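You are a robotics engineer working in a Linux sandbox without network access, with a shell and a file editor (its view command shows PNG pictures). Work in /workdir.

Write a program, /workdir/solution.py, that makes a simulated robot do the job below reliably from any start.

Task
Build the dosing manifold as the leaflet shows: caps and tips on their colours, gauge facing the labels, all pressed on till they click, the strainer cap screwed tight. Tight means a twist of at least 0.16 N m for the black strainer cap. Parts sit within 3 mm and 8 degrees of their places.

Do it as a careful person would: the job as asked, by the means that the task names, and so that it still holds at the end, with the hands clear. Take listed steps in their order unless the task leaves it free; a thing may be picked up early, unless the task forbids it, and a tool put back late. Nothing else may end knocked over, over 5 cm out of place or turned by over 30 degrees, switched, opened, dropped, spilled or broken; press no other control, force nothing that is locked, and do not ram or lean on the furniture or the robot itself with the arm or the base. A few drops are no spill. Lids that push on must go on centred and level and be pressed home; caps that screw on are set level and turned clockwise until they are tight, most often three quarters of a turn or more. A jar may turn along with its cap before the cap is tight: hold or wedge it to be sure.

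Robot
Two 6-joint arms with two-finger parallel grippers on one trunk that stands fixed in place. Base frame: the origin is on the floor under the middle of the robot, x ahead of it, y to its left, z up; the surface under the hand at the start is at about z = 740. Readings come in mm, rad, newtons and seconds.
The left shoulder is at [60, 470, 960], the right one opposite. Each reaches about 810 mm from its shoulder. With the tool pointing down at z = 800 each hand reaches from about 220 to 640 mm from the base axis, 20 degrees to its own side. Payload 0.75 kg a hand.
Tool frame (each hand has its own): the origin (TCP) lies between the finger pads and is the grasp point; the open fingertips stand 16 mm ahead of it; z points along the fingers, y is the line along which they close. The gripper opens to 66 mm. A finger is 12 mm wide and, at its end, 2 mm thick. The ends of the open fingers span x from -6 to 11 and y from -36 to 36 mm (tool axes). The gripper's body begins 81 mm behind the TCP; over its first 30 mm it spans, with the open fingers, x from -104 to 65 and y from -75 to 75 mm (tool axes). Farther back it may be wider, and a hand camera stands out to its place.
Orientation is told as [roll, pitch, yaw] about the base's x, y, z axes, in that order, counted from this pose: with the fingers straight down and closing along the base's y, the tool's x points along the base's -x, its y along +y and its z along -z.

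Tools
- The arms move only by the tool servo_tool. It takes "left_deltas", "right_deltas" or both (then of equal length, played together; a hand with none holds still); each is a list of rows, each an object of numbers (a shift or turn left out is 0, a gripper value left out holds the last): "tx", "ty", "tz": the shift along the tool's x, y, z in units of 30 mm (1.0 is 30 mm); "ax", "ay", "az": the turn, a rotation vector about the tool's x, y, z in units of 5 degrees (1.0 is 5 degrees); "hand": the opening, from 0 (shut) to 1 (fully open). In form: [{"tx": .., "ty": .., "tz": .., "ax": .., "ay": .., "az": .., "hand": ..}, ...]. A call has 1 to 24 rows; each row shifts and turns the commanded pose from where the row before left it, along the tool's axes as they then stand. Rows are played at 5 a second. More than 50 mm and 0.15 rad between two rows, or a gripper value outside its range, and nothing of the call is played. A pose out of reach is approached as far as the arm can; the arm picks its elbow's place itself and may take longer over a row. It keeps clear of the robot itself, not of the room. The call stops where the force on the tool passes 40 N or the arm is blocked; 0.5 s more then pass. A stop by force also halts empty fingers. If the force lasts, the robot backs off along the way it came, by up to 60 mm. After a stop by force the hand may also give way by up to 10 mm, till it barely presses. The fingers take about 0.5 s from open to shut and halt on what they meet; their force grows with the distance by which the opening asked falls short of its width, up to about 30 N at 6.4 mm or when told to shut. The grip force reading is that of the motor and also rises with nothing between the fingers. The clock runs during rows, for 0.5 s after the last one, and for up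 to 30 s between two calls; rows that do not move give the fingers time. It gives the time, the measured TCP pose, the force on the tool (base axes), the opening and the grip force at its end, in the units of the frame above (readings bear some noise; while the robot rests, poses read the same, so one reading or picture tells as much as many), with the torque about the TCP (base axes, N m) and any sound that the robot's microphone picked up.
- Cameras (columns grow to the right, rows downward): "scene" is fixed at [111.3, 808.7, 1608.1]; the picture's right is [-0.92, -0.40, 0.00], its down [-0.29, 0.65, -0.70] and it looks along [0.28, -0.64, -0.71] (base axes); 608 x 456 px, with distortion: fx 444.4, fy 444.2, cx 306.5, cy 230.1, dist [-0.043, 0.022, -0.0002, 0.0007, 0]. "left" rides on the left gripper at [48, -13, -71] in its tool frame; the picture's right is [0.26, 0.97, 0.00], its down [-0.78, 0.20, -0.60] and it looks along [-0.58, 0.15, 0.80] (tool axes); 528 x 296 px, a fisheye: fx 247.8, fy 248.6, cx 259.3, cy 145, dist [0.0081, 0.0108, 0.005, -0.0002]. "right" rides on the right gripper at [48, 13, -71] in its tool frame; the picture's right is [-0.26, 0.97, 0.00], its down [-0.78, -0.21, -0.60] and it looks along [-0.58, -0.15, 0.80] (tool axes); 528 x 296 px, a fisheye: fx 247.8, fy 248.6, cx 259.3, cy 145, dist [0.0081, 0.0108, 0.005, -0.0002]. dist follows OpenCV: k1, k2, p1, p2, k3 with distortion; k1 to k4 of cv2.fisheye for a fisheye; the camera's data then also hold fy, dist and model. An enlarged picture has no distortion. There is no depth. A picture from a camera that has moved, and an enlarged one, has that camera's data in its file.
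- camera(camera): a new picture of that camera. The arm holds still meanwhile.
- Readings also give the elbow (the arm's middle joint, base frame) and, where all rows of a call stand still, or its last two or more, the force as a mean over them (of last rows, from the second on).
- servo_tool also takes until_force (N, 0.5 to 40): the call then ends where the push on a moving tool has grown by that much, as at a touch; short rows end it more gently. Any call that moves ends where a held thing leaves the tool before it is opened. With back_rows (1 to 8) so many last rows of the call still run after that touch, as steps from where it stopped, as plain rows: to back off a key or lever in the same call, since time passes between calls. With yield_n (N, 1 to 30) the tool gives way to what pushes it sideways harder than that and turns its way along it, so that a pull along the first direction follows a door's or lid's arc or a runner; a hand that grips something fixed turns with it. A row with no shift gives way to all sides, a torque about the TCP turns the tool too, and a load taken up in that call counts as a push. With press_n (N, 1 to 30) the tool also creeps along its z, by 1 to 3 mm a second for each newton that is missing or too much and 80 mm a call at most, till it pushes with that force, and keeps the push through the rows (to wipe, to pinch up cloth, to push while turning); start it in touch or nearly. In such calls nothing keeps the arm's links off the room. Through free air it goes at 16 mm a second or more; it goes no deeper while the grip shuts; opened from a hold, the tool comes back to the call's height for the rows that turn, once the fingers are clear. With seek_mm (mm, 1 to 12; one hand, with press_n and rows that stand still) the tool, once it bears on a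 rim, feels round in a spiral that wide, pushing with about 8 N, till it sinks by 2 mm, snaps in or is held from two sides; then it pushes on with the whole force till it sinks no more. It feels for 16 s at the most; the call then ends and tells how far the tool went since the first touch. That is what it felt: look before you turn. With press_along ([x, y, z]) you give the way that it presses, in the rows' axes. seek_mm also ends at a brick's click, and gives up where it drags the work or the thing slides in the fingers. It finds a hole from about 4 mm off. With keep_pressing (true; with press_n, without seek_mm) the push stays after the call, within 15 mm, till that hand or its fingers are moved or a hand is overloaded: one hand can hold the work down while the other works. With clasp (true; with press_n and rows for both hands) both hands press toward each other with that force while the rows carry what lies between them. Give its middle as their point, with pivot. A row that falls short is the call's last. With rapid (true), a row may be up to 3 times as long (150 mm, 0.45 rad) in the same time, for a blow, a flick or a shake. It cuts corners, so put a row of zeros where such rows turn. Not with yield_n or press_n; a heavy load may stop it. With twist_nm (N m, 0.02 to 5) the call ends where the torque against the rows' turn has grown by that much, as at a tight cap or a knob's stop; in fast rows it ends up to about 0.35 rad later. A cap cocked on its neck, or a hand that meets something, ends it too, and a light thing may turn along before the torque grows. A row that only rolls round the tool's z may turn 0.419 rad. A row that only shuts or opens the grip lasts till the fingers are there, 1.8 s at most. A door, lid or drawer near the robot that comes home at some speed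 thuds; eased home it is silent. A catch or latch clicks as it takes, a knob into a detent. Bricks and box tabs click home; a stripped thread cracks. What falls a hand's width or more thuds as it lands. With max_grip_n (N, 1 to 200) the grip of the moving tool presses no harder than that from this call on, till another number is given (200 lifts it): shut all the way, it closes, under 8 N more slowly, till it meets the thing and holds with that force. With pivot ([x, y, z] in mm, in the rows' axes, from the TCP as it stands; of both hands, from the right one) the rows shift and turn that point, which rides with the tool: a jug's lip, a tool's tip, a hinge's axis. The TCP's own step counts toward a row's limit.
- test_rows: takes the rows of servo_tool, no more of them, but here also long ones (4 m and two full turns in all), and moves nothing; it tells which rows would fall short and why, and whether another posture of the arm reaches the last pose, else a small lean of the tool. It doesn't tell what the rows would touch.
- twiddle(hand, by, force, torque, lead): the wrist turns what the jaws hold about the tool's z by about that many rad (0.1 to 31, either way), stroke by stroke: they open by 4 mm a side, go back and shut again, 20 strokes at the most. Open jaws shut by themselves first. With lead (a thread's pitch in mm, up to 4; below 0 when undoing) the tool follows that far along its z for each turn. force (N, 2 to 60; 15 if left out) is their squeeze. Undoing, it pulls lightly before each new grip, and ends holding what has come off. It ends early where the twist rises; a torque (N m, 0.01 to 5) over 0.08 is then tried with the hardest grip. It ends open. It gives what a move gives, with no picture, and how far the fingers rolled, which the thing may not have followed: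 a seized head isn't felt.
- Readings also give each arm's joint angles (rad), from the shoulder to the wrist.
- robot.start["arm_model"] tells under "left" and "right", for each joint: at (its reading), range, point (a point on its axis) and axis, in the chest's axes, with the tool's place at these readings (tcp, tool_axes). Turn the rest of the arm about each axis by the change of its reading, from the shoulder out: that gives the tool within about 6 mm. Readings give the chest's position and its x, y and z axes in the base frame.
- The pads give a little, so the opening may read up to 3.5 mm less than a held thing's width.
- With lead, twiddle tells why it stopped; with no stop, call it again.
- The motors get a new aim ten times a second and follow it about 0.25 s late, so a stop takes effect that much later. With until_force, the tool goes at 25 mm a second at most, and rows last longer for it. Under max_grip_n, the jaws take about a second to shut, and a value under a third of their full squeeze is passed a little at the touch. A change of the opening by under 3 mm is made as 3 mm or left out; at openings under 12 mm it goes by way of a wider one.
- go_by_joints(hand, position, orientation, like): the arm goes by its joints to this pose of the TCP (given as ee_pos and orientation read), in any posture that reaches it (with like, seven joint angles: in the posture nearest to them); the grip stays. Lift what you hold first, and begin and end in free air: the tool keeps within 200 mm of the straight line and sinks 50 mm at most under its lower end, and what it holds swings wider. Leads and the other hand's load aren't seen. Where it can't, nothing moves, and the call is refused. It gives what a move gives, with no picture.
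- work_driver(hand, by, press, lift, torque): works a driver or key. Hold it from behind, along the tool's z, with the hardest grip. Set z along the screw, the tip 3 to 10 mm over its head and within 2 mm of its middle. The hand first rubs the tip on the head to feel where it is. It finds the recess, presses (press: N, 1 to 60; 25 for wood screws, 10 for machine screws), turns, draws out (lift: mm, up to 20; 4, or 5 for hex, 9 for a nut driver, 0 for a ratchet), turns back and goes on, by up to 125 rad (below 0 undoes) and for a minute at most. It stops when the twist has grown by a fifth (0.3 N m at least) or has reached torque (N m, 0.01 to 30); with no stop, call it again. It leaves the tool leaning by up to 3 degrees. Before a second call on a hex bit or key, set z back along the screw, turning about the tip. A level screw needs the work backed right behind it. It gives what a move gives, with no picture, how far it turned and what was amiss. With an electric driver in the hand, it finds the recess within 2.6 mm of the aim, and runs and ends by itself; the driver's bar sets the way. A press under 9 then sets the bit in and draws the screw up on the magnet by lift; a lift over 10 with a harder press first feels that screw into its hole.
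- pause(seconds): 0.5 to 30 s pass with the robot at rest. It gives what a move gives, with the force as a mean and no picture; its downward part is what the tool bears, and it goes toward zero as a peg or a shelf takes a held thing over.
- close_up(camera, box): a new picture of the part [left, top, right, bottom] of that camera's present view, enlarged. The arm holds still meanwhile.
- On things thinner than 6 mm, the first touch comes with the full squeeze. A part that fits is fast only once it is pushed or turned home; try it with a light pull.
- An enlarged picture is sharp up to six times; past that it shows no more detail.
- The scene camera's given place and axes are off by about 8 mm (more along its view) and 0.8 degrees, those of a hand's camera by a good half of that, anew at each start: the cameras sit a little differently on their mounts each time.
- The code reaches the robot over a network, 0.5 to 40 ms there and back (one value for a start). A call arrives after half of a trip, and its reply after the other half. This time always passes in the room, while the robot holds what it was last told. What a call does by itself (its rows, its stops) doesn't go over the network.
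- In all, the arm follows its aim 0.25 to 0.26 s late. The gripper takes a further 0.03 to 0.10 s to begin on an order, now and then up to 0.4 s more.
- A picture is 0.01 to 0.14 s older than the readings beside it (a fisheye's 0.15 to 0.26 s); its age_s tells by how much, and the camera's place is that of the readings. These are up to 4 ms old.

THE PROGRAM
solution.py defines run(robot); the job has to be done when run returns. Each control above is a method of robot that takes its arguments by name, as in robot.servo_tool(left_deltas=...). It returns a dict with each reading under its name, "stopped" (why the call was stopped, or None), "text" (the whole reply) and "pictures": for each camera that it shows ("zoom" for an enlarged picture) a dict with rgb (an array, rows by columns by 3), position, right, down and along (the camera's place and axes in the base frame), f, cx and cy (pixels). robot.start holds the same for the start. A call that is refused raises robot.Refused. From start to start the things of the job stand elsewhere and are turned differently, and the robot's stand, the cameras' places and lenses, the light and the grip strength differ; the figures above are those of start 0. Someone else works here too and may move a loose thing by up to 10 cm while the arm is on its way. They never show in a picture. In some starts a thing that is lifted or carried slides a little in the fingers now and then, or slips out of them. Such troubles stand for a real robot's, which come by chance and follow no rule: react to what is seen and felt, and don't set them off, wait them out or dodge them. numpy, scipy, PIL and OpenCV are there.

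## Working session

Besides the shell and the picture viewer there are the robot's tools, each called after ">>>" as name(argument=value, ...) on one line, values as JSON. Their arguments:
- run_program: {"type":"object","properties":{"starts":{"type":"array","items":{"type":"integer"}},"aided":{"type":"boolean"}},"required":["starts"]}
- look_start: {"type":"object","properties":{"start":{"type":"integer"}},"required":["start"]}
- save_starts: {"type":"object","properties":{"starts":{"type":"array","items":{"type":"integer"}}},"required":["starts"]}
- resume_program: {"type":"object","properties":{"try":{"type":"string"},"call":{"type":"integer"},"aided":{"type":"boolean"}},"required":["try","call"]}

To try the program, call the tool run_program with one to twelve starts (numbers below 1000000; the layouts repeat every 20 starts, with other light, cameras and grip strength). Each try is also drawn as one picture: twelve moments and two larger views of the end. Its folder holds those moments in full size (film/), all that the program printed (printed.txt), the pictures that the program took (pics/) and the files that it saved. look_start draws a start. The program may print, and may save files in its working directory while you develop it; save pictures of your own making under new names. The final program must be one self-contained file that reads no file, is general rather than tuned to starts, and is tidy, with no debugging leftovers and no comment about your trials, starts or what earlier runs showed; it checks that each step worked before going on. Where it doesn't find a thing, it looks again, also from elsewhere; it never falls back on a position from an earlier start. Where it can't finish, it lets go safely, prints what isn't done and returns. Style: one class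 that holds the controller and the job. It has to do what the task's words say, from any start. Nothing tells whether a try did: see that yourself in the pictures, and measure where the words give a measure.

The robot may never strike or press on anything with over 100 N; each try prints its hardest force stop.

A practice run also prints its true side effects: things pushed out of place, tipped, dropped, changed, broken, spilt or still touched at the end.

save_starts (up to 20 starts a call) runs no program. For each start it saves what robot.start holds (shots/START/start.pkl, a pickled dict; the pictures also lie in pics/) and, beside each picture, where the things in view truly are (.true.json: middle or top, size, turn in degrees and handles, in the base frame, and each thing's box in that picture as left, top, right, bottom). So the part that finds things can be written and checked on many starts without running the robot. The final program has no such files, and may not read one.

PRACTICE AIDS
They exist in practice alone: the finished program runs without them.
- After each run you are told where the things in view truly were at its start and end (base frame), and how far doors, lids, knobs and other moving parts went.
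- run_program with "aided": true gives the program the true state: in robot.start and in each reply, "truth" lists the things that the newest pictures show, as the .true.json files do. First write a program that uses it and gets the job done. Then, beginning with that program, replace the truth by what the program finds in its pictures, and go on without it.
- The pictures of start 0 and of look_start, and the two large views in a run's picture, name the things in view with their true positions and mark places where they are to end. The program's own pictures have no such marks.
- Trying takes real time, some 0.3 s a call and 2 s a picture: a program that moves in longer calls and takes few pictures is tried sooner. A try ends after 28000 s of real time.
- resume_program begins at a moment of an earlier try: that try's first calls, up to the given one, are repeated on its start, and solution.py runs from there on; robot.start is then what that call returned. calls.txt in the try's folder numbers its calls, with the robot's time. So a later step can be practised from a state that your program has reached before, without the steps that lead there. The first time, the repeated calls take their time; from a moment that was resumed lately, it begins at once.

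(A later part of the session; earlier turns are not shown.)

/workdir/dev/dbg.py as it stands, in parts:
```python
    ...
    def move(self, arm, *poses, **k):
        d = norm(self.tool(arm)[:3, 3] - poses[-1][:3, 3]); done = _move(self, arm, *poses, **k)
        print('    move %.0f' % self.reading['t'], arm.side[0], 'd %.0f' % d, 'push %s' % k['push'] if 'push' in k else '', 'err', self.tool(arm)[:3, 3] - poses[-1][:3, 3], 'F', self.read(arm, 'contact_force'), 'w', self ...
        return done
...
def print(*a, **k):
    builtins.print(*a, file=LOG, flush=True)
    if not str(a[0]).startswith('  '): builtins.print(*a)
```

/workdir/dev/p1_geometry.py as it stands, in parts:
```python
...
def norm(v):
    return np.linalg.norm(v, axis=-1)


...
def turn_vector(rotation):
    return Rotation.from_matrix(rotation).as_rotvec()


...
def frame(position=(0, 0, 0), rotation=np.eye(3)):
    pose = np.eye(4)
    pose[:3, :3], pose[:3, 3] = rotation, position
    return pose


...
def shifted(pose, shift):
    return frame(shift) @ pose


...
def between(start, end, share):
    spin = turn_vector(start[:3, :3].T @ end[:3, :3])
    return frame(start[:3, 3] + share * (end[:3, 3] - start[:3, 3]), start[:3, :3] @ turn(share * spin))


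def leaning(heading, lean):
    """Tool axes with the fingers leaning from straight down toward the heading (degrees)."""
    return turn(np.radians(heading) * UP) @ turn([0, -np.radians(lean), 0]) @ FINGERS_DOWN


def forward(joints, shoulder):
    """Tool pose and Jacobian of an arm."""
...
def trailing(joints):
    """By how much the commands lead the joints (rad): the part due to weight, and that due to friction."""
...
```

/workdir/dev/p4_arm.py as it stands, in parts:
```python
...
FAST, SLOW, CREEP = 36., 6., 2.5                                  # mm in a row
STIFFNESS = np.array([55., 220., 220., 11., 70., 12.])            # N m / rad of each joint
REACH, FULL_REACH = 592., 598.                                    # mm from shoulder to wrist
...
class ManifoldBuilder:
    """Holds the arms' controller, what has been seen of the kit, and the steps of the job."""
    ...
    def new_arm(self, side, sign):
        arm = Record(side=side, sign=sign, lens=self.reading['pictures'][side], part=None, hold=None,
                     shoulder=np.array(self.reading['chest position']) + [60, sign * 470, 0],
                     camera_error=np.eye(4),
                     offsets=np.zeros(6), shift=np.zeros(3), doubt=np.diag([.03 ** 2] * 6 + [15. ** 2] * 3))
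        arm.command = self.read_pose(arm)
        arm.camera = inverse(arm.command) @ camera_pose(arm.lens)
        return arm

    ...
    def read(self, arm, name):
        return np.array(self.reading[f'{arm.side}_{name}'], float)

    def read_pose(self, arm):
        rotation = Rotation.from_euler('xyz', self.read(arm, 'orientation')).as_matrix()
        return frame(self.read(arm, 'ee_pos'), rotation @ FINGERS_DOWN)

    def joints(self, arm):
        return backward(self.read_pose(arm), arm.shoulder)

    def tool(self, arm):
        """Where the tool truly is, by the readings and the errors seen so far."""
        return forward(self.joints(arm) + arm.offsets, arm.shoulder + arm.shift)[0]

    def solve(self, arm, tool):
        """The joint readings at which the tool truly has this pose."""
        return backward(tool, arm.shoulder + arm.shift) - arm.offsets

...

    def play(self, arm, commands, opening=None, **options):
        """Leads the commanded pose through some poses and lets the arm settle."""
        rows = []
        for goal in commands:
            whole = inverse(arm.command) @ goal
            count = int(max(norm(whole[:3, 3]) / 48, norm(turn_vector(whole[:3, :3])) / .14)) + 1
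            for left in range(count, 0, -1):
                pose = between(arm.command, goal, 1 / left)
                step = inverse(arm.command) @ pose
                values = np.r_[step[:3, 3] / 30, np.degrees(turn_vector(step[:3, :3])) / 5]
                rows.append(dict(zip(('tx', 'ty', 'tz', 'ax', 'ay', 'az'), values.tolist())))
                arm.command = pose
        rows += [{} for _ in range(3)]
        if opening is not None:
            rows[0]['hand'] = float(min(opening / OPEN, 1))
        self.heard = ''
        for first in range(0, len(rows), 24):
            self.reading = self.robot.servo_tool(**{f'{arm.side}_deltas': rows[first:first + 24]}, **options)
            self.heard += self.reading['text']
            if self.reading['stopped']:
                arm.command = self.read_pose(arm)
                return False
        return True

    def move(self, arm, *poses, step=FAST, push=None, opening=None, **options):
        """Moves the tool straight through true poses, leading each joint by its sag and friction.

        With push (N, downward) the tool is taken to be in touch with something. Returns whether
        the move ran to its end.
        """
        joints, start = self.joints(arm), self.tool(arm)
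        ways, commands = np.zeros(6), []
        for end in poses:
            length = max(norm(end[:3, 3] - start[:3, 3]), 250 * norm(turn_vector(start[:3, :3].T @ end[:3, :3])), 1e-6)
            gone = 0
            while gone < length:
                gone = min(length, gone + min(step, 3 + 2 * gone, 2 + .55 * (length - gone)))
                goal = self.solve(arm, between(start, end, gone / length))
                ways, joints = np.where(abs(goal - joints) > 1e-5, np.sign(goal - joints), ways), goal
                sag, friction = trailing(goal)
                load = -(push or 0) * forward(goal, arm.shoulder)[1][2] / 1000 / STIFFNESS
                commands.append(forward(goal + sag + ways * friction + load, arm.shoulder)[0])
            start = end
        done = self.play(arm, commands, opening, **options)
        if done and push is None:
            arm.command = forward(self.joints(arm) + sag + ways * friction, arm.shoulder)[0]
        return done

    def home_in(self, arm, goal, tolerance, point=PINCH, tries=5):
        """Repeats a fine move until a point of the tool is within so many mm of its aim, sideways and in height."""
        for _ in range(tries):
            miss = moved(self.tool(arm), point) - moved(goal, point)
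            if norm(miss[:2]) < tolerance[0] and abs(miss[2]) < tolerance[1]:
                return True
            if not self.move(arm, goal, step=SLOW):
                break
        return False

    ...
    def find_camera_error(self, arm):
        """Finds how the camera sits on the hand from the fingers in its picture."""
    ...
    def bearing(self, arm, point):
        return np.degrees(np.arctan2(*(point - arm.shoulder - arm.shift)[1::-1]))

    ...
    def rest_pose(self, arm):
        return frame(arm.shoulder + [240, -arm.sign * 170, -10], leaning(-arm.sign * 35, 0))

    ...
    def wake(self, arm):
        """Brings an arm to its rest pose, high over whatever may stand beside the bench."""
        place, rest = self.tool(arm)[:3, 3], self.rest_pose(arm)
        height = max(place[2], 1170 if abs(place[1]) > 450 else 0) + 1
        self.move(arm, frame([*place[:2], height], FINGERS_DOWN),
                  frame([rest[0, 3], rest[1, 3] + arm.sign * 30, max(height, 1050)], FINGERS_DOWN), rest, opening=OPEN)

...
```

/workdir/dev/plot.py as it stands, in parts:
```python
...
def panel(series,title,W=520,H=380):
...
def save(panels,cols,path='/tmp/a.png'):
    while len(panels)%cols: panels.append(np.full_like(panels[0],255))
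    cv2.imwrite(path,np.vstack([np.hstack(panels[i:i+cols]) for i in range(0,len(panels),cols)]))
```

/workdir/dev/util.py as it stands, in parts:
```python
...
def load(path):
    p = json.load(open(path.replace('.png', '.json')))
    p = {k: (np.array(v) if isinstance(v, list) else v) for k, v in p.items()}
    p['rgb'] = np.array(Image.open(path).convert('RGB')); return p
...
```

```bash
cd /workdir; grep -v " fit " runs/018_start0/log.txt | cut -c1-170 | head -150
```

```text
    move 8 l d 388  err [1.1 0.0 0.5] F [ 0.6 -1.4  5.5] w 65.9 
    move 13 r d 140  err [2.4 0.8 4.2] F [-0.1 -1.4  3.9] w 65.9 
    move 17 r d 231  err [-1.8 -2.4  1.0] F [-7.8 -8.2 -0.3] w 65.9 
    move 19 r d 3  err [ 0.5  0.8 -0.4] F [-10.2  -9.7  -1.1] w 65.9 
True [ 1.5  2.7 10.2] True [  3.5   9.3   8.0 -18.0  18.1 -10.6] [6.3 3.2 6.6]
== insert for the blue socket right cost 1.5 lean 15
    move 23 r d 250  err [0.0 2.7 2.8] F [-14.8  -4.7   0.2] w 35.0 
    move 25 r d 31  err [0.5 0.1 0.4] F [1.3 1.4 3.8] w 35.0 
  pick 50 True [ 615.0 -269.3  749.3] miss [ 11.6   4.9 -49.4]
    move 27 r d 33  err [-0.6 -0.8 -1.2] F [-14.4  -5.2   3.8] w 35.0 
  pick 18 True [ 614.6 -269.6  749.3] miss [  4.8   2.1 -16.2]
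    move 29 r d 17  err [-1.1  0.6 -0.0] F [-14.8  -5.4   3.9] w 35.0 
    move 31 r d 1  err [ 1.1 -0.2 -0.2] F [-16.3  -5.8   3.3] w 35.0 
    move 32 r d 1  err [ 0.2 -0.3  0.1] F [12.2  3.9 -5.9] w 35.0 
  pick 0 True [ 614.6 -269.6  749.4] miss [-0.2  0.4  0.1]
    move 37 r d 25  err [ 0.7  0.2 -3.1] F [ 0.8  1.8 -8.7] w 18.8 
    move 41 r d 196  err [1.3 0.5 0.8] F [4.3 3.5 1.4] w 18.8 
    move 43 r d 15  err [-0.5  0.6  1.8] F [0.6 1.9 5.5] w 18.8 
   SIGHT True True foot [-4.4 -2.1 45.3] tilt [ 0.1 -0.1] grip at [ 0.5  0.1 27.9] lean 15.0
    move 45 r d 22  err [-0.5 -0.8  0.6] F [2.4 1.6 3.9] w 18.8 
   SIGHT True True foot [-0.3 -0.6 24.8] tilt [-0.1 -0.3] grip at [ 0.2  0.2 27.8] lean 14.9
    move 47 r d 3  err [ 0.3 -1.1 -2.1] F [-11.9 -10.4   1.2] w 18.8 
    move 48 r d 2  err [0.2 0.9 3.3] F [ 8.3  5.5 -4.4] w 18.8 
    move 50 r d 3  err [-0.8 -2.0 -1.5] F [0.6 0.9 3.3] w 18.8 
    move 51 r d 3  err [-0.2 -0.9 -0.3] F [-12.9 -10.7  -0.1] w 18.8 
    move 52 r d 1  err [ 0.8  1.1 -0.2] F [13.0 10.6 -2.8] w 18.8 
   SIGHT True True foot [ 0.9  1.2 21.5] tilt [-0.2 -0.3] grip at [ 0.3  0.2 27.6] lean 15.0
    move 54 r d 1  err [-0.9  0.6 -0.4] F [15.6 11.8 -5.5] w 18.8 
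    move 55 r d 1  err [-3.0  0.0 -0.5] F [-12.4  -9.9  -0.2] w 18.8 
    move 57 r d 3  err [3.0 0.4 2.0] F [-12.8  -8.9   1.0] w 18.8 
    move 58 r d 4  err [ 0.5 -0.6 -0.1] F [16.2 12.6 -3.8] w 18.8 
    move 60 r d 1  err [-0.4  0.2  0.5] F [ 4.0  2.7 -5.2] w 18.8 
   SIGHT True True foot [-0.4  0.2 22.2] tilt [-0.1  0.1] grip at [ 0.1  0.1 27.8] lean 14.9
  enter
    move 62 r d 7 push 0 err [1.4 1.1 2.4] F [ 0.9  0.3 11.7] w 18.8 
   SIGHT True True foot [ 1.3  1.3 18.1] tilt [-0.3 -0.1] grip at [ 0.4 -0.2 27.9] lean 15.1
    move 64 r d 7  err [-0.1 -0.1 -3.2] F [ 1.1  0.9 -8.6] w 18.8 
   SIGHT True True foot [-0.0  0.3 21.1] tilt [0.3 0.1] grip at [-0.1 -0.2 27.7] lean 15.2
   SIGHT True True foot [ 0.0  0.3 21.3] tilt [0.2 0.0] grip at [-0.1 -0.2 27.6] lean 15.2
  enter
    move 66 r d 6 push 0 err [0.2 1.0 2.9] F [1.2 0.8 6.9] w 18.8 
   SIGHT True True foot [ 0.0  0.7 18.1] tilt [-0.2 -0.0] grip at [ 0.3  0.1 27.7] lean 15.2
    move 68 r d 7  err [0.3 1.6 0.2] F [ 3.4  2.9 -7.2] w 18.8 
   SIGHT True True foot [ 0.0  1.1 24.7] tilt [ 0.1 -0.1] grip at [ 0.3  0.5 27.8] lean 15.2
    move 70 r d 3  err [ 0.5 -0.5 -0.3] F [3.4 2.1 3.7] w 18.8 
    move 71 r d 1  err [-0.5 -1.0  0.6] F [ 1.3  0.8 -7.1] w 18.8 
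    move 72 r d 1  err [1.7 1.2 1.3] F [-7.4 -5.9  0.2] w 18.8 
    move 74 r d 2  err [-1.5 -1.6 -1.8] F [15.7 10.9 -4.6] w 18.8 
    move 75 r d 3  err [-0.2 -0.6 -0.6] F [-11.1  -8.8   0.8] w 18.8 
   SIGHT True True foot [ 0.1 -0.2 21.5] tilt [-0.2  0.1] grip at [ 0.3  0.1 27.9] lean 15.3
  enter
    move 77 r d 7 push 0 err [0.5 0.2 2.8] F [-6.1 -5.5  3.8] w 18.8 
   SIGHT True True foot [ 0.5  0.4 18.1] tilt [-0.4 -0.2] grip at [ 0.4  0.1 27.7] lean 15.1
    move 79 r d 7  err [1.3 1.5 3.9] F [ 9.0  7.6 -5.1] w 18.8 
   SIGHT True True foot [ 1.2  1.3 28.9] tilt [-0.1 -0.2] grip at [ 0.4  0.3 27.6] lean 15.1
no entry
== blue cap right cost 1.5 lean 15
    move 84 r d 249  err [0.2 0.8 0.1] F [11.4  4.4 -2.7] w 47.7 
    move 86 r d 52  err [-0.6 -1.1 -1.6] F [ 0.1 -1.1  4.8] w 47.7 
  pick 50 True [ 449.1 -349.6  750.5] miss [ 12.6   5.3 -46.2]
    move 88 r d 30  err [-0.3  1.0 -0.3] F [-8.2 -2.2  2.9] w 47.7 
  pick 18 True [ 448.8 -349.9  751.2] miss [  4.1   0.2 -16.5]
    move 90 r d 17  err [0.6 0.2 1.5] F [-9.2 -1.5  2.6] w 47.7 
    move 92 r d 2  err [-0.5 -0.6 -0.7] F [-9.5 -2.3  2.3] w 47.7 
  pick 0 True [ 448.3 -349.9  751.6] miss [-0.0  0.5  1.1]
    move 96 r d 25  err [-0.0  0.7 -0.8] F [-0.6 -0.4 -7.3] w 31.6 
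    move 101 r d 245  err [-1.4 -0.8  1.7] F [-12.0 -10.0  -1.6] w 31.6 
    move 102 r d 2  err [ 0.7  0.9 -0.5] F [-10.7  -8.6  -0.7] w 31.6 
   SIGHT True True foot [-3.9 -2.0 58.1] tilt [-0.1  0.2] grip at [ 0.2 -0.1 23.9] lean 14.5
    move 105 r d 20  err [ 0.2 -0.7 -2.2] F [-2.7 -2.5  3.6] w 31.6 
   SIGHT True True foot [ 0.4 -0.6 36.8] tilt [0.1 0.1] grip at [-0.1  0.1 23.8] lean 14.6
    move 107 r d 15  err [0.1 1.0 1.6] F [1.1 1.3 4.5] w 31.6 
    move 108 r d 2  err [-0.4 -0.7 -0.4] F [16.8 13.1 -4.1] w 31.6 
    move 110 r d 1  err [-1.3 -0.1 -0.5] F [-12.9  -9.1   0.3] w 31.6 
    move 111 r d 1  err [ 0.0 -0.5  0.2] F [-13.7  -9.6   1.0] w 31.6 
   SIGHT True True foot [-0.1 -0.7 21.5] tilt [-0.3  0.0] grip at [ 0.1  0.3 23.8] lean 14.6
    move 113 r d 1  err [1.2 0.1 1.0] F [-13.6  -9.6   0.6] w 31.6 
    move 114 r d 2  err [-0.3  0.2 -1.2] F [16.3 11.9 -3.7] w 31.6 
    move 115 r d 1  err [-0.1 -0.3 -1.3] F [-2.5 -1.6 -0.6] w 31.6 
    move 117 r d 1  err [-0.5 -1.4  1.0] F [ 1.6  0.9 -8.1] w 31.6 
    move 118 r d 2  err [0.7 0.2 0.1] F [2.5 2.5 3.3] w 31.6 
   SIGHT True True foot [ 1.0  0.7 22.9] tilt [-0.0 -0.2] grip at [ 0.1  0.0 23.5] lean 14.6
    move 120 r d 1  err [0.8 0.2 0.6] F [13.2  9.3 -5.1] w 31.6 
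    move 121 r d 1  err [ 0.3 -0.2  0.8] F [12.7  9.6 -4.0] w 31.6 
   SIGHT True True foot [ 0.2 -0.1 22.5] tilt [-0.1 -0.0] grip at [ 0.2  0.0 23.8] lean 14.5
  enter
    move 123 r d 8 push 0 err [ 0.2  0.2 -1.1] F [-4.7 -4.5  2.0] w 31.6 
   SIGHT True True foot [-0.0  0.3 14.0] tilt [0.0 0.2] grip at [ 0.3 -0.2 24.0] lean 14.6
    move 125 r d 3 push 0 err [0.4 1.1 1.7] F [-1.8 -2.0  7.0] w 31.6 
     foot [ 0.5  1.0 12.8]
    move 126 r d 3 push 0 err [0.4 1.1 3.0] F [-6.3 -6.1  8.1] w 31.6 
     foot [ 0.5  1.0 12.8]
   SIGHT True True foot [ 0.5  0.9 12.7] tilt [-0.2  0.2] grip at [-0.1  0.1 23.9] lean 14.6
    move 128 r d 2 push 3 err [0.2 0.9 1.3] F [-2.0 -0.5 10.9] w 31.6 
     foot [ 0.3  0.9 12.6]
    move 129 r d 2 push 6 err [ 0.1  0.7 -0.6] F [-2.2 -1.6 10.9] w 31.6 
     foot [ 0.1  0.6 10.5]
    move 131 r d 2 push 6 err [0.1 0.7 1.5] F [ 0.0 -0.2 14.2] w 31.6 
     foot [ 0.1  0.6 10.5]
   SIGHT True True foot [ 0.3  0.8 10.6] tilt [0.0 0.2] grip at [ 0.2  0.0 23.9] lean 14.6
    move 132 r d 2 push 9 err [0.1 0.8 1.6] F [11.9  9.6  7.8] w 31.6 
     foot [ 0.1  0.8 10.8]
    move 134 r d 2 push 12 err [-0.5  0.2 -1.9] F [ 9.1  7.1 17.7] w 31.6 
     foot [-0.4  0.2  7.4]
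    move 135 r d 2 push 12 err [-0.3  0.4 -0.3] F [-4.2 -3.2 17.0] w 31.6 
     foot [-0.2  0.4  5.6]
    move 136 r d 2 push 12 err [-0.0  0.2 -2.2] F [-5.8 -4.5 16.0] w 31.6 
     foot [-0.1  0.1  2.0]
    move 138 r d 2 push 12 err [-0.5  0.1  1.4] F [14.5 11.1 10.2] w 31.6 
     foot [-0.2  0.1  1.9]
   SIGHT True True foot [-0.0  0.1  1.8] tilt [-0.4  0.1] grip at [ 0.0  0.2 23.4] lean 14.6
    move 139 r d 2 push 15 err [-0.3  0.4  0.6] F [-10.3  -8.6  21.7] w 31.6 
     foot [-0.2  0.2  0.4]
    move 140 r d 2 push 18 err [-0.1  0.5  1.3] F [ 2.5  2.1 29.9] w 31.6 
     foot [0.0 0.3 0.2]
   SIGHT True True foot [-0.3  0.1  1.1] tilt [0.0 0.3] grip at [ 0.2 -0.1 23.6] lean 14.7
    move 142 r d 2 push 21 err [-0.3  0.1  1.4] F [-11.6  -8.9  30.4] w 31.6 
     foot [-0.3  0.0  0.7]
    move 143 r d 2 push 24 err [-0.3  0.2  1.3] F [-2.2 -1.9 34.5] w 31.6 
     foot [-0.2  0.1  0.5]
   SIGHT True True foot [-0.4  0.1  1.0] tilt [0.1 0.4] grip at [ 0.2 -0.1 23.5] lean 14.8
    move 145 r d 2 push 27 err [0.3 0.2 0.7] F [-9.6 -6.9 36.9] w 31.6 ['heard: snap']
     foot [ 0.3  0.1 -0.2]
   SIGHT True True foot [0.2 0.1 0.0] tilt [-0.1  0.4] grip at [ 0.4 -0.0 23.7] lean 14.7
heard 27 [ 0.4  0.3 -0.1] ['heard: snap']
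    move 146 r d 0 push 0 err [-0.5 -0.0  0.6] F [-2.8 -3.8  0.5] w 31.6 
    move 150 r d 12  err [-0.4  1.4 -0.6] F [ 3.4  2.8 -6.8] w 43.7 
 FINAL blue cap 0.80 [ 0.4  0.1 -0.2] [-0.3  0.4 20.8]
== green tip right cost 2.3 lean 15
    move 152 r d 172  err [ -2.7 162.5 -36.2] F [ 2.6  0.5 -3.7] w 32.3 ['stopped in row 7 (right hand): the force on the tool passed its limit at 40 N (the readings are 
  pick 50 True [ 525.6 -280.8  749.5] miss [  15.3 -158.4  -71.0]
    move 154 r d 169  err [ -7.2 139.8  59.0] F [7.0 4.7 0.6] w 27.4 ['stopped in row 6 (right hand): the held thing left the tool; the commanded pose is now the measured
  pick 18 True [ 525.1 -280.1  749.6] miss [  11.1 -137.2  -76.3]
    move 161 r d 157  err [ 5.0  3.7 10.4] F [3.5 1.5 4.3] w 27.6 
    move 163 r d 12  err [-1.1  0.3  0.1] F [-2.4  0.0  3.3] w 27.6 
    move 164 r d 1  err [ 0.5 -0.4  0.5] F [-10.0  -4.5   4.8] w 27.6 
  pick 0 True [ 523.5 -280.0  751.0] miss [-2.2  0.4  0.9]
    move 166 r d 2  err [ 0.2 -0.3 -1.0] F [14.6  4.8 -6.7] w 27.6 
    move 167 r d 1  err [ 0.3 -0.2  0.0] F [ 0.6 -0.9 -8.2] w 27.6 
  pick 0 True [ 523.8 -280.0  751.4] miss [0.0 0.2 0.4]
    move 172 r d 25  err [-0.6 -0.3 -0.4] F [ 1.1 -0.4 -7.7] w 13.7 
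    move 176 r d 145  err [ 0.7 -0.6  1.0] F [-10.2  -8.6  -0.2] w 13.7 
    move 178 r d 34  err [-0.4 -0.5 -1.1] F [-1.3 -0.6  3.3] w 13.7 
   SIGHT True True foot [-2.9 -2.7 37.7] tilt [0.1 0.0] grip at [ 0.4  0.0 11.4] lean 14.8
    move 180 r d 18  err [-0.4  0.7  0.7] F [1.2 0.1 4.6] w 13.7 
   SIGHT True True foot [-0.2  0.6 21.0] tilt [0.2 0.3] grip at [ 0.3  0.1 11.2] lean 14.9
    move 182 r d 3  err [-0.2  1.5 -0.0] F [2.2 1.3 4.9] w 13.7 
    move 184 r d 2  err [-1.0  0.3 -0.6] F [10.7  8.0 -6.3] w 13.7 
    move 185 r d 1  err [ 1.7 -1.1  1.4] F [-0.1  0.0 -7.5] w 13.7 
    move 186 r d 2  err [ 0.3 -0.1 -0.4] F [0.9 0.8 4.0] w 13.7 
```

```bash
cd /workdir; grep -v " fit " runs/018_start0/log.txt | cut -c1-150 | sed -n '151,260p' | grep -v "pick\|^     foot" | awk '/enter|push|SIGHT|==/' | tail -62; cd dev; python3 - <<'EOF'
s=open('p4_arm.py').read()
s=s.replace("def play(self, arm, commands, opening=None, **options):","def play(self, arm, commands, opening=None, row=48., **options):")
s=s.replace("count = int(max(norm(whole[:3, 3]) / 48, norm(turn_vector(whole[:3, :3])) / .14)) + 1","count = int(max(norm(whole[:3, 3]), 340 * norm(turn_vector(whole[:3, :3]))) / row) + 1")
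open('p4_arm.py','w').write(s)
EOF
cat > x4.py <<'EOF'
def run(robot):
    b = ManifoldBuilder(robot); rng = np.random.default_rng(1); out = []
    b.manifold = frame([490, -65, 790])
    for arm in b.arms: b.wake(arm)
    arm = b.arms[1]; P = np.array([513, -121, 880.]); T = frame(P, leaning(b.bearing(arm, P), 15)); b.move(arm, T)
    for row in (48, 8, 4, 2):
        for i in range(45):
            G = shifted(between(b.tool(arm), T, .5), rng.normal(0, .8, 3)); G[:3, :3] = T[:3, :3]; q0 = b.joints(arm)
            b.move(arm, G, step=SLOW, row=row)
            out.append((row, q0, b.solve(arm, G), b.joints(arm), (b.tool(arm) - G)[:3, 3], b.reading['t']))
    pickle.dump(out, open('out.pkl', 'wb'))
EOF
./mk.sh p1_geometry.py p2_vision.py p3_models.py p4_arm.py p5_exp.py dbg.py x4.py
```

```text
   SIGHT True True foot [ 0.4 -0.0 17.6] tilt [-0.1 -0.4] grip at [ 0.2 -0.0 11.1] lean 14.8
  enter
    move 188 r d 7 push 0 err [0.4 0.1 2.3] F [-7.7 -6.0  6.7] w 13.7 
   SIGHT True True foot [ 0.1  0.0 13.1] tilt [ 0.1 -0.1] grip at [ 0.5  0.2 11.1] lean 14.9
    move 190 r d 3 push 0 err [0.2 0.1 2.3] F [-0.2 -0.9  8.4] w 13.7 
   SIGHT True True foot [-0.0 -0.0 12.3] tilt [0.0 0.1] grip at [ 0.7 -0.0 11.2] lean 15.0
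    move 192 r d 2 push 3 err [ 0.0 -0.0 -0.5] F [-0.4 -0.3  5.4] w 13.7 
    move 193 r d 2 push 3 err [0.2 0.1 1.1] F [-2.5 -2.3  9.1] w 13.7 
    move 194 r d 2 push 6 err [0.2 0.2 0.2] F [ 5.4  2.3 11.8] w 13.7 
    move 196 r d 2 push 6 err [0.2 0.2 1.2] F [ 2.2  1.5 13.4] w 13.7 
   SIGHT True True foot [-0.1 -0.1  8.6] tilt [-0.3  0.3] grip at [ 0.6  0.2 11.1] lean 15.0
    move 197 r d 2 push 9 err [-0.1  0.1 -2.6] F [-2.7 -1.1 10.9] w 13.7 ['heard: snap']
   SIGHT True True foot [-0.2 -0.1  4.5] tilt [0.1 0.3] grip at [ 0.5  0.1 11.2] lean 14.9
    move 199 r d 0 push 0 err [-0.1  0.1  0.3] F [ 2.0  1.4 -1.9] w 13.7 
== gauge right cost 7.0 lean 36
   SIGHT True True foot [-6.8 -6.2 37.1] tilt [-1.4 -0.1] grip at [ 0.5 -0.1 48.2] lean 37.2
   SIGHT True True foot [ 0.6 -0.3 21.0] tilt [-0.4 -0.3] grip at [ 1.0 -0.2 47.7] lean 37.0
   SIGHT True True foot [ 0.6  1.4 18.2] tilt [ 0.1 -0.0] grip at [ 0.7 -0.4 47.9] lean 37.0
   SIGHT True True foot [ 0.4  0.0 19.1] tilt [-0.3  0.2] grip at [ 0.5 -0.3 47.7] lean 36.9
  enter
    move 246 r d 8 push 0 err [ 0.7 -0.7  1.7] F [-3.3 -4.5  3.3] w 38.5 
   SIGHT True True foot [ 0.1 -0.5 12.5] tilt [ 0.2 -0.1] grip at [ 1.0 -0.3 47.8] lean 36.7
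    move 248 r d 3 push 0 err [ 0.6 -0.2  2.4] F [-1.3 -1.7  3.2] w 38.5 
   SIGHT True True foot [ 0.1 -0.3 12.0] tilt [ 0.2 -0.1] grip at [ 0.6 -0.3 47.8] lean 36.9
    move 250 r d 2 push 3 err [ 0.7 -0.8 -0.3] F [-0.6 -1.4  4.2] w 38.5 
    move 251 r d 2 push 3 err [ 0.3 -1.0 -1.4] F [0.3 0.5 4.2] w 38.5 
    move 252 r d 2 push 3 err [ 0.2 -0.7 -0.6] F [2.3 3.3 7.3] w 38.6 
    move 254 r d 2 push 3 err [ 0.4 -0.4  1.5] F [0.0 0.3 7.9] w 38.6 
    move 255 r d 2 push 6 err [ 0.9 -0.4  1.1] F [ 9.0 11.5 11.4] w 38.5 
   SIGHT True True foot [ 0.9 -0.2  5.1] tilt [-0.6 -0.3] grip at [ 0.7 -0.3 47.7] lean 36.7
    move 256 r d 2 push 9 err [ 0.4 -1.1  1.6] F [-5.7 -8.0 10.2] w 38.5 
    move 258 r d 2 push 12 err [ 0.7 -0.9  0.8] F [ 9.6 11.9 17.4] w 38.5 
   SIGHT True True foot [ 0.3 -0.7  4.9] tilt [-0.0 -0.5] grip at [ 0.7  0.0 47.5] lean 36.6
    move 260 r d 2 push 15 err [ 0.4 -0.6  0.8] F [ 2.0  0.2 17.2] w 38.5 ['heard: snap']
   SIGHT True True foot [ 0.8 -0.5  4.2] tilt [-0.3  0.0] grip at [ 0.5 -0.5 47.6] lean 36.7
    move 261 r d 0 push 0 err [-0.2  0.3  0.4] F [-7.3 -8.4 -6.2] w 38.5 
```

>>> run_program(starts=[0])

```text
start 0: the program ran to its end; ended at 328 s after 184 calls; force stops 0; side effects: none; picture: runs/019_start0/film.png
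truly, at the start (base frame, mm): white venturi insert middle [615.0, 205.0, 766.0], turned -90.0 degrees; white venturi insert middle [615.0, 140.0, 766.0], turned -90.0 degrees; white venturi insert middle [615.0, -270.0, 766.0], turned -90.0 degrees; white venturi insert middle [615.0, -335.0, 766.0], turned -90.0 degrees; steel mesh strainer middle [625.0, 60.0, 766.0], turned -90.0 degrees; red valve cap middle [450.0, -275.0, 770.0], turned -90.0 degrees; red metering tip middle [525.0, 220.0, 763.0], turned -90.0 degrees; yellow valve cap middle [450.0, 145.0, 770.0], turned -90.0 degrees; yellow metering tip middle [525.0, -350.0, 763.0], turned -90.0 degrees; blue valve cap middle [450.0, -350.0, 770.0], turned -90.0 degrees; blue metering tip middle [525.0, 150.0, 763.0], turned -90.0 degrees; green valve cap middle [450.0, 220.0, 770.0], turned -90.0 degrees; green metering tip middle [525.0, -280.0, 763.0], turned -90.0 degrees; black strainer cap middle [625.0, -65.0, 769.0], turned -90.0 degrees; pressure gauge middle [625.0, -185.0, 784.0], turned -90.0 degrees; orange towel middle [542.0, -520.0, 763.0], its own corners [[518.0, -564.0, 743.0], [651.0, -635.0, 751.0], [655.0, -569.0, 765.0], [405.0, -508.0, 743.0]], 26% lying open
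truly, at the end (base frame, mm): white venturi insert middle [615.0, 205.0, 766.0], turned -90.0 degrees; white venturi insert middle [615.0, 140.0, 766.0], turned -90.0 degrees; white venturi insert middle [615.0, -270.0, 766.0], turned -90.0 degrees; white venturi insert middle [615.0, -335.0, 766.0], turned -90.0 degrees; steel mesh strainer middle [625.0, 60.0, 766.0], turned -90.0 degrees; red valve cap middle [450.0, -275.0, 770.0], turned -90.0 degrees; red metering tip middle [525.0, 220.0, 763.0], turned -90.0 degrees; yellow valve cap middle [450.0, 145.0, 770.0], turned -90.0 degrees; yellow metering tip middle [525.0, -350.0, 763.0], turned -90.0 degrees; blue valve cap middle [450.0, -350.0, 770.0], turned -90.0 degrees; blue metering tip middle [525.0, 150.0, 763.0], turned -90.0 degrees; green valve cap middle [450.0, 220.0, 770.0], turned -90.0 degrees; green metering tip middle [525.0, -280.0, 763.0], turned -90.0 degrees; black strainer cap middle [625.0, -65.0, 769.0], turned -90.0 degrees; pressure gauge middle [625.0, -185.0, 784.0], turned -90.0 degrees; manifold block middle [490.0, -62.0, 780.0], turned -90.0 degrees
```

```bash
cd /workdir/dev; cat > an11.py <<'EOF'
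import pickle, glob
exec(open('p1_geometry.py').read()); from plot import *
np.set_printoptions(linewidth=200,suppress=True,precision=2)
out=pickle.load(open(sorted(glob.glob('../runs/*'))[-1]+'/out.pkl','rb'))
S=[[] for j in range(6)]
for g,row in enumerate(sorted(set(o[0] for o in out))):
    O=[o for o in out if o[0]==row]; E=np.array([o[4] for o in O]); plan=np.array([o[2]-o[1] for o in O])*1e3; act=np.array([o[3]-o[1] for o in O])*1e3
    print(row,'err sd',E.std(0),'median lat %.2f'%np.median(norm(E[:,:2])),'dt %.1f'%np.diff([o[5] for o in O]).mean())
    rev=np.sign(plan[1:])!=np.sign(plan[:-1]); over=((act-plan)*np.sign(plan))[1:]
    print('   rev over',np.array([over[rev[:,j],j].mean() for j in range(6)]),np.array([over[rev[:,j],j].std() for j in range(6)]))
    print('   same over',np.array([over[~rev[:,j],j].mean() for j in range(6)]),np.array([over[~rev[:,j],j].std() for j in range(6)]))
    for j in range(6): S[j]+= [(plan[1:,j][rev[:,j]],act[1:,j][rev[:,j]],g,'^'),(plan[1:,j][~rev[:,j]],act[1:,j][~rev[:,j]],g,'.')]
save([panel(S[j],'joint %d: actual vs planned'%(j+1)) for j in range(6)],3)
EOF
python3 an11.py
```

```text
2 err sd [0.96 1.3  2.16] median lat 1.03 dt 2.4
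   rev over [-0.66  0.05  1.95  1.62  3.09  0.24] [1.4  3.12 6.6  3.14 5.62 3.8 ]
   same over [0.52 0.49 0.78 3.56 2.48 2.77] [1.56 4.03 6.18 3.47 5.06 3.7 ]
4 err sd [0.9  0.76 1.19] median lat 1.02 dt 1.7
   rev over [-0.46  0.1   1.72  0.5   1.79  0.75] [1.26 2.67 6.48 3.82 5.22 4.51]
   same over [-0.06  0.81  2.46  2.28  3.06  2.11] [1.64 2.67 5.05 2.88 4.14 4.34]
8 err sd [0.94 0.82 0.77] median lat 1.03 dt 1.4
   rev over [-0.79 -0.64 -0.42  1.07  0.83  0.24] [1.48 2.88 4.59 2.81 4.82 3.58]
   same over [0.08 1.26 1.03 3.11 3.51 4.14] [2.15 2.81 5.1  3.52 5.05 4.5 ]
48 err sd [0.93 0.9  1.35] median lat 1.13 dt 1.3
   rev over [-0.78 -1.05  0.49  0.18  0.97 -0.15] [1.24 2.62 5.14 2.19 4.01 3.13]
   same over [-0.06  0.43  1.19  2.8   3.33  1.64] [1.79 2.32 5.66 2.53 4.58 2.9 ]
```

View /tmp/a.png

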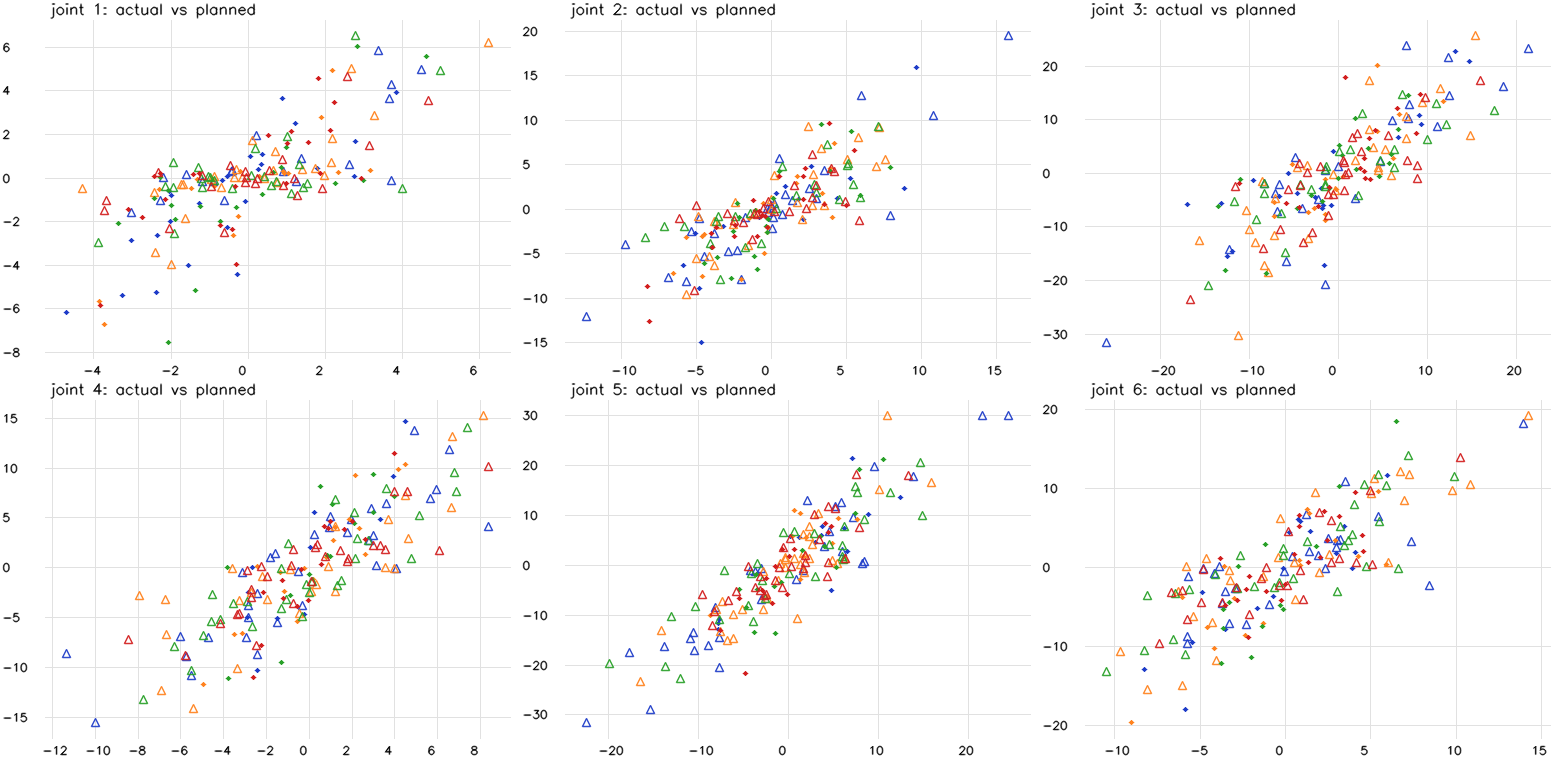

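```bash
cd /workdir/dev; cat > an12.py <<'EOF'
import pickle, glob
exec(open('p1_geometry.py').read()); from plot import *
np.set_printoptions(linewidth=200,suppress=True,precision=2)
out=pickle.load(open(sorted(glob.glob('../runs/*'))[-1]+'/out.pkl','rb'))
E=np.array([forward(o[3],np.zeros(3))[1]@(o[3]-o[2]) for o in out])*[1,1,1,1e3,1e3,1e3]; C=np.cumsum(E,0); n=np.arange(len(C))
for k in (1,2,4,8,16): print(k,(C[k:]-C[:-k]).std(0))
save([panel([(n,C[:,j],0,'-')],'cum err %d'%j) for j in range(6)],3)
EOF
python3 an12.py
```

```text
1 [0.94 0.97 1.46 3.47 3.58 2.95]
2 [1.08 1.07 1.75 3.7  3.89 3.21]
4 [1.15 1.24 1.84 3.92 3.82 3.32]
8 [1.16 1.19 1.93 3.92 3.9  3.19]
16 [1.29 1.14 1.79 3.76 4.08 3.22]
```

View /tmp/a.png

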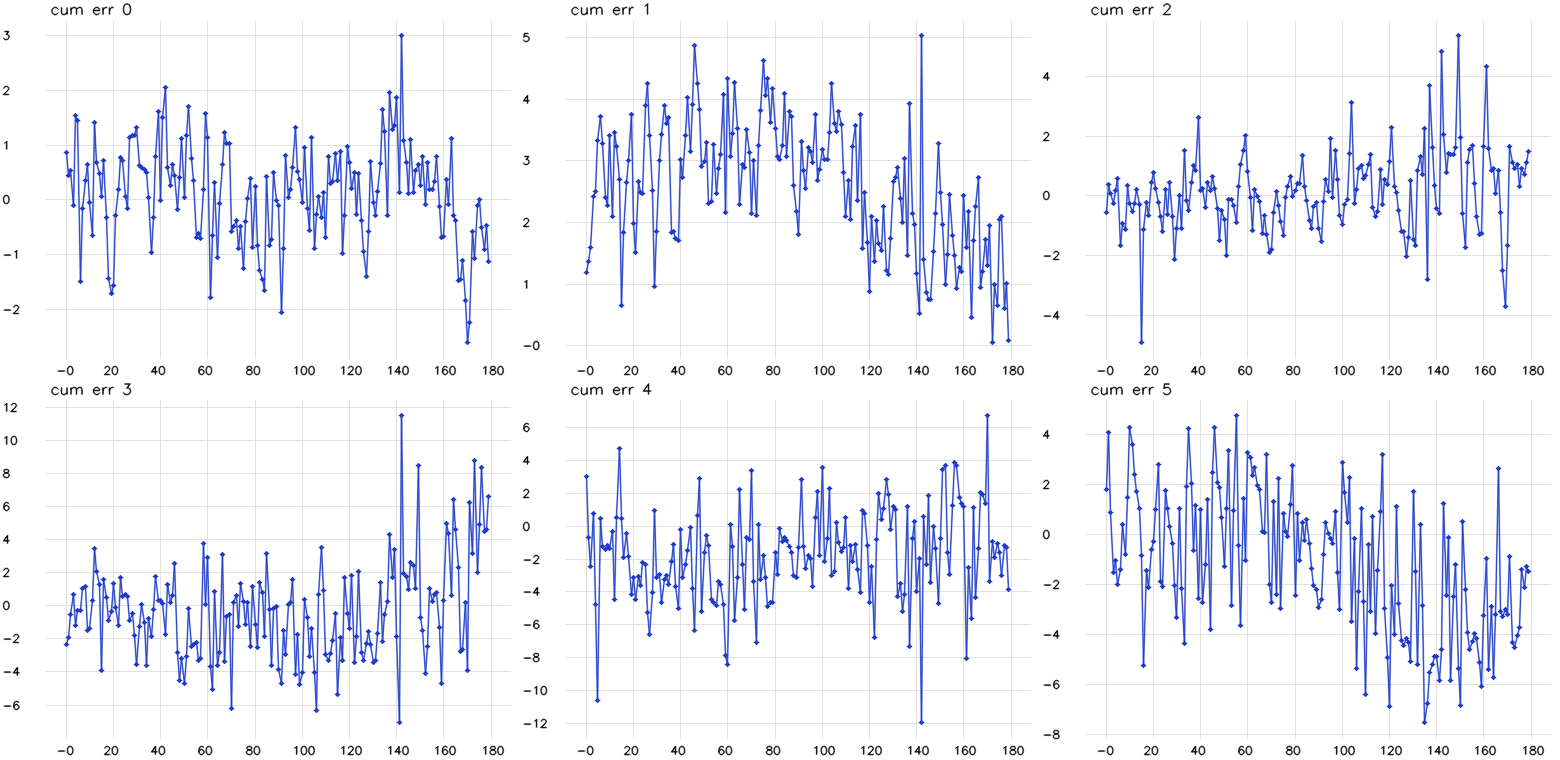

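```bash
cd /workdir/runs/018_start0; grep -n -A4 "push 0 err \[1.4 1.1\|push 0 err \[0.2 1.0\|push 0 err \[0.5 0.2" log.txt | grep "fit part" ; ls pics | sed -n 1,40p | tr '\n' ' '; cat /workdir/sheet.py
```

```text
51-      fit part_model [15] q 0.97 126 d [-0.4  0.2 -0.0]
63-      fit part_model [21] q 0.96 128 d [-0.3 -0.4 -0.2]
80-      fit part_model [27] q 0.96 129 d [-0.2 -0.0  0.2]
000_left.json 000_left.png 000_right.json 000_right.png 000_scene.json 000_scene.png 006_zoom.json 006_zoom.png 010_zoom.json 010_zoom.png 014_zoom.json 014_zoom.png 016_zoom.json 016_zoom.png 021_zoom.json 021_zoom.png 026_zoom.json 026_zoom.png 030_zoom.json 030_zoom.png 031_zoom.json 031_zoom.png 033_zoom.json 033_zoom.png 034_zoom.json 034_zoom.png 041_zoom.json 041_zoom.png 042_zoom.json 042_zoom.png 050_zoom.json 050_zoom.png 051_zoom.json 051_zoom.png 053_zoom.json 053_zoom.png 054_zoom.json 054_zoom.png 056_zoom.json 056_zoom.png import sys
from PIL import Image
def sheet(files,out,cols=2,scale=1.0):
    ims=[Image.open(f).convert('RGB') if isinstance(f,str) else Image.fromarray(f) for f in files]
    if scale!=1: ims=[i.resize((int(i.width*scale),int(i.height*scale)),Image.LANCZOS) for i in ims]
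    w=max(i.width for i in ims);h=max(i.height for i in ims)
    rows=(len(ims)+cols-1)//cols
    W=Image.new('RGB',(w*cols,h*rows))
    for k,i in enumerate(ims): W.paste(i,(w*(k%cols),h*(k//cols)))
    W.save(out)
if __name__=='__main__':
    sheet(sys.argv[4:],sys.argv[1],int(sys.argv[2]),float(sys.argv[3]))
```

```bash
cd /workdir/runs/018_start0; python3 /workdir/sheet.py /tmp/a.png 3 0.85 d013.jpg d015.jpg d021.jpg; python3 -c "
from PIL import Image; print(Image.open('d013.jpg').size)"
```

```text
(528, 528)
```

View /tmp/a.png

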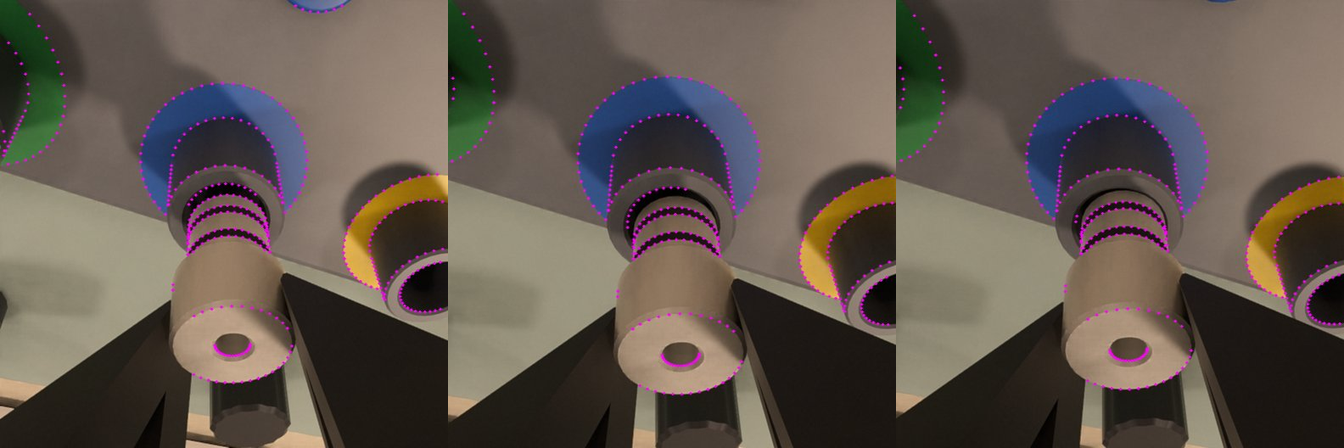

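```bash
cd /workdir/dev; python3 - <<'EOF'
s=open('p4_arm.py').read()
s=s.replace("def play(self, arm, commands, opening=None, row=48., **options):","def play(self, arm, commands, opening=None, **options):")
s=s.replace("340 * norm(turn_vector(whole[:3, :3]))) / row) + 1","340 * norm(turn_vector(whole[:3, :3]))) / 48) + 1")
a=s.index("        joints, start = self.joints(arm), self.tool(arm)"); b=s.index("    def home_in")
s=s[:a]+'''        joints, start = self.joints(arm), self.tool(arm)
        ways, commands = np.zeros(6), []
        for end in poses:
            length = max(norm(end[:3, 3] - start[:3, 3]), 250 * norm(turn_vector(start[:3, :3].T @ end[:3, :3])), 1e-6)
            gone = 0
            while gone < length:
                gone = min(length, gone + min(step, 4 + 2 * gone, 2.5 + .55 * (length - gone)))
                goal = self.solve(arm, between(start, end, gone / length))
                ways, joints = np.where(abs(goal - joints) > 1e-5, np.sign(goal - joints), ways), goal
                sag, friction = trailing(goal)
                if push is not None:
                    jacobian = forward(goal, arm.shoulder)[1]
                    sag = sag - push * jacobian[2] / 1000 / STIFFNESS
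                    ways = np.clip(np.linalg.solve(jacobian, [0, 0, -3000, 0, 0, 0]), -1, 1) * (push > 0)
                commands.append(forward(goal + sag + ways * friction, arm.shoulder)[0])
            start, arm.drift = end, arm.drift + .03 + (length / 120) ** 2
        done = self.play(arm, commands, opening, **options)
        if done and push is None:
            # Each row is aimed with some noise, so a miss is only partly put down to the command.
            arm.drift /= 1 + arm.drift
            arm.command = between(arm.command, forward(self.joints(arm) + sag + ways * friction, arm.shoulder)[0], arm.drift)
        return done

'''+s[b:]
s=s.replace("camera_error=np.eye(4),","drift=20., camera_error=np.eye(4),")
s=s.replace("STIFFNESS = np.array([55., 220., 220., 11., 70., 12.])","STIFFNESS = np.array([55., 250., 250., 11., 80., 12.])")
open('p4_arm.py','w').write(s)
EOF
cat > x5.py <<'EOF'
def run(robot):
    b = ManifoldBuilder(robot); out = []
    b.manifold = frame([490, -65, 790])
    for arm in b.arms: b.wake(arm)
    for arm in b.arms:
        b.find_camera_error(arm)
        for P, lean in (([400, arm.sign * 130, 1040], 8),):
            b.move(arm, frame(P, leaning(0, lean)))
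            pics = [robot.camera(camera=arm.side)['pictures'][arm.side]]
            for box in ([110, 0, 406, 296], [40, 0, 216, 176], [172, 0, 348, 176], [304, 0, 480, 176]):
                pics.append(robot.close_up(camera=arm.side, box=box)['pictures']['zoom'])
            out.append((arm.side, b.tool(arm), arm.camera_error, b.read_pose(arm), pics))
        b.move(arm, b.rest_pose(arm))
    pickle.dump(out, open('out.pkl', 'wb'))
EOF
./mk.sh p1_geometry.py p2_vision.py p3_models.py p4_arm.py p5_exp.py dbg.py x5.py
```

```text
(no output)
```

>>> run_program(starts=[1])

```text
start 1: the program ran to its end; ended at 24 s after 19 calls; force stops 0; side effects: none; picture: runs/020_start1/film.png
truly, at the start (base frame, mm): white venturi insert middle [615.0, 205.0, 766.0], turned -90.0 degrees; white venturi insert middle [615.0, 140.0, 766.0], turned -90.0 degrees; white venturi insert middle [615.0, -270.0, 766.0], turned -90.0 degrees; white venturi insert middle [615.0, -335.0, 766.0], turned -90.0 degrees; steel mesh strainer middle [625.0, 60.0, 766.0], turned -90.0 degrees; red valve cap middle [450.0, -275.0, 770.0], turned -90.0 degrees; red metering tip middle [525.0, 220.0, 763.0], turned -90.0 degrees; yellow valve cap middle [450.0, 145.0, 770.0], turned -90.0 degrees; yellow metering tip middle [525.0, -350.0, 763.0], turned -90.0 degrees; blue valve cap middle [450.0, -350.0, 770.0], turned -90.0 degrees; blue metering tip middle [525.0, 150.0, 763.0], turned -90.0 degrees; green valve cap middle [450.0, 220.0, 770.0], turned -90.0 degrees; green metering tip middle [525.0, -280.0, 763.0], turned -90.0 degrees; black strainer cap middle [625.0, -65.0, 769.0], turned -90.0 degrees; pressure gauge middle [625.0, -185.0, 784.0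], turned -90.0 degrees; manifold block middle [490.0, -62.0, 780.0], turned -90.0 degrees
truly, at the end (base frame, mm): white venturi insert middle [615.0, 205.0, 766.0], turned -90.0 degrees; white venturi insert middle [615.0, 140.0, 766.0], turned -90.0 degrees; white venturi insert middle [615.0, -270.0, 766.0], turned -90.0 degrees; white venturi insert middle [615.0, -335.0, 766.0], turned -90.0 degrees; steel mesh strainer middle [625.0, 60.0, 766.0], turned -90.0 degrees; red valve cap middle [450.0, -275.0, 770.0], turned -90.0 degrees; red metering tip middle [525.0, 220.0, 763.0], turned -90.0 degrees; yellow valve cap middle [450.0, 145.0, 770.0], turned -90.0 degrees; yellow metering tip middle [525.0, -350.0, 763.0], turned -90.0 degrees; blue valve cap middle [450.0, -350.0, 770.0], turned -90.0 degrees; blue metering tip middle [525.0, 150.0, 763.0], turned -90.0 degrees; green valve cap middle [450.0, 220.0, 770.0], turned -90.0 degrees; green metering tip middle [525.0, -280.0, 763.0], turned -90.0 degrees; black strainer cap middle [625.0, -65.0, 769.0], turned -90.0 degrees; pressure gauge middle [625.0, -185.0, 784.0], turned -90.0 degrees; teal work t-shirt middle [561.0, 394.0, 786.0], its own corners (two of the hem, then the upper outer ends) [[604.0, 492.0, 742.0], [585.0, 460.0, 741.0], [521.0, 490.0, 770.0], [536.0, 490.0, 744.0]], the middle of its top edge [539.0, 335.0, 819.0], 12% lying open
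```

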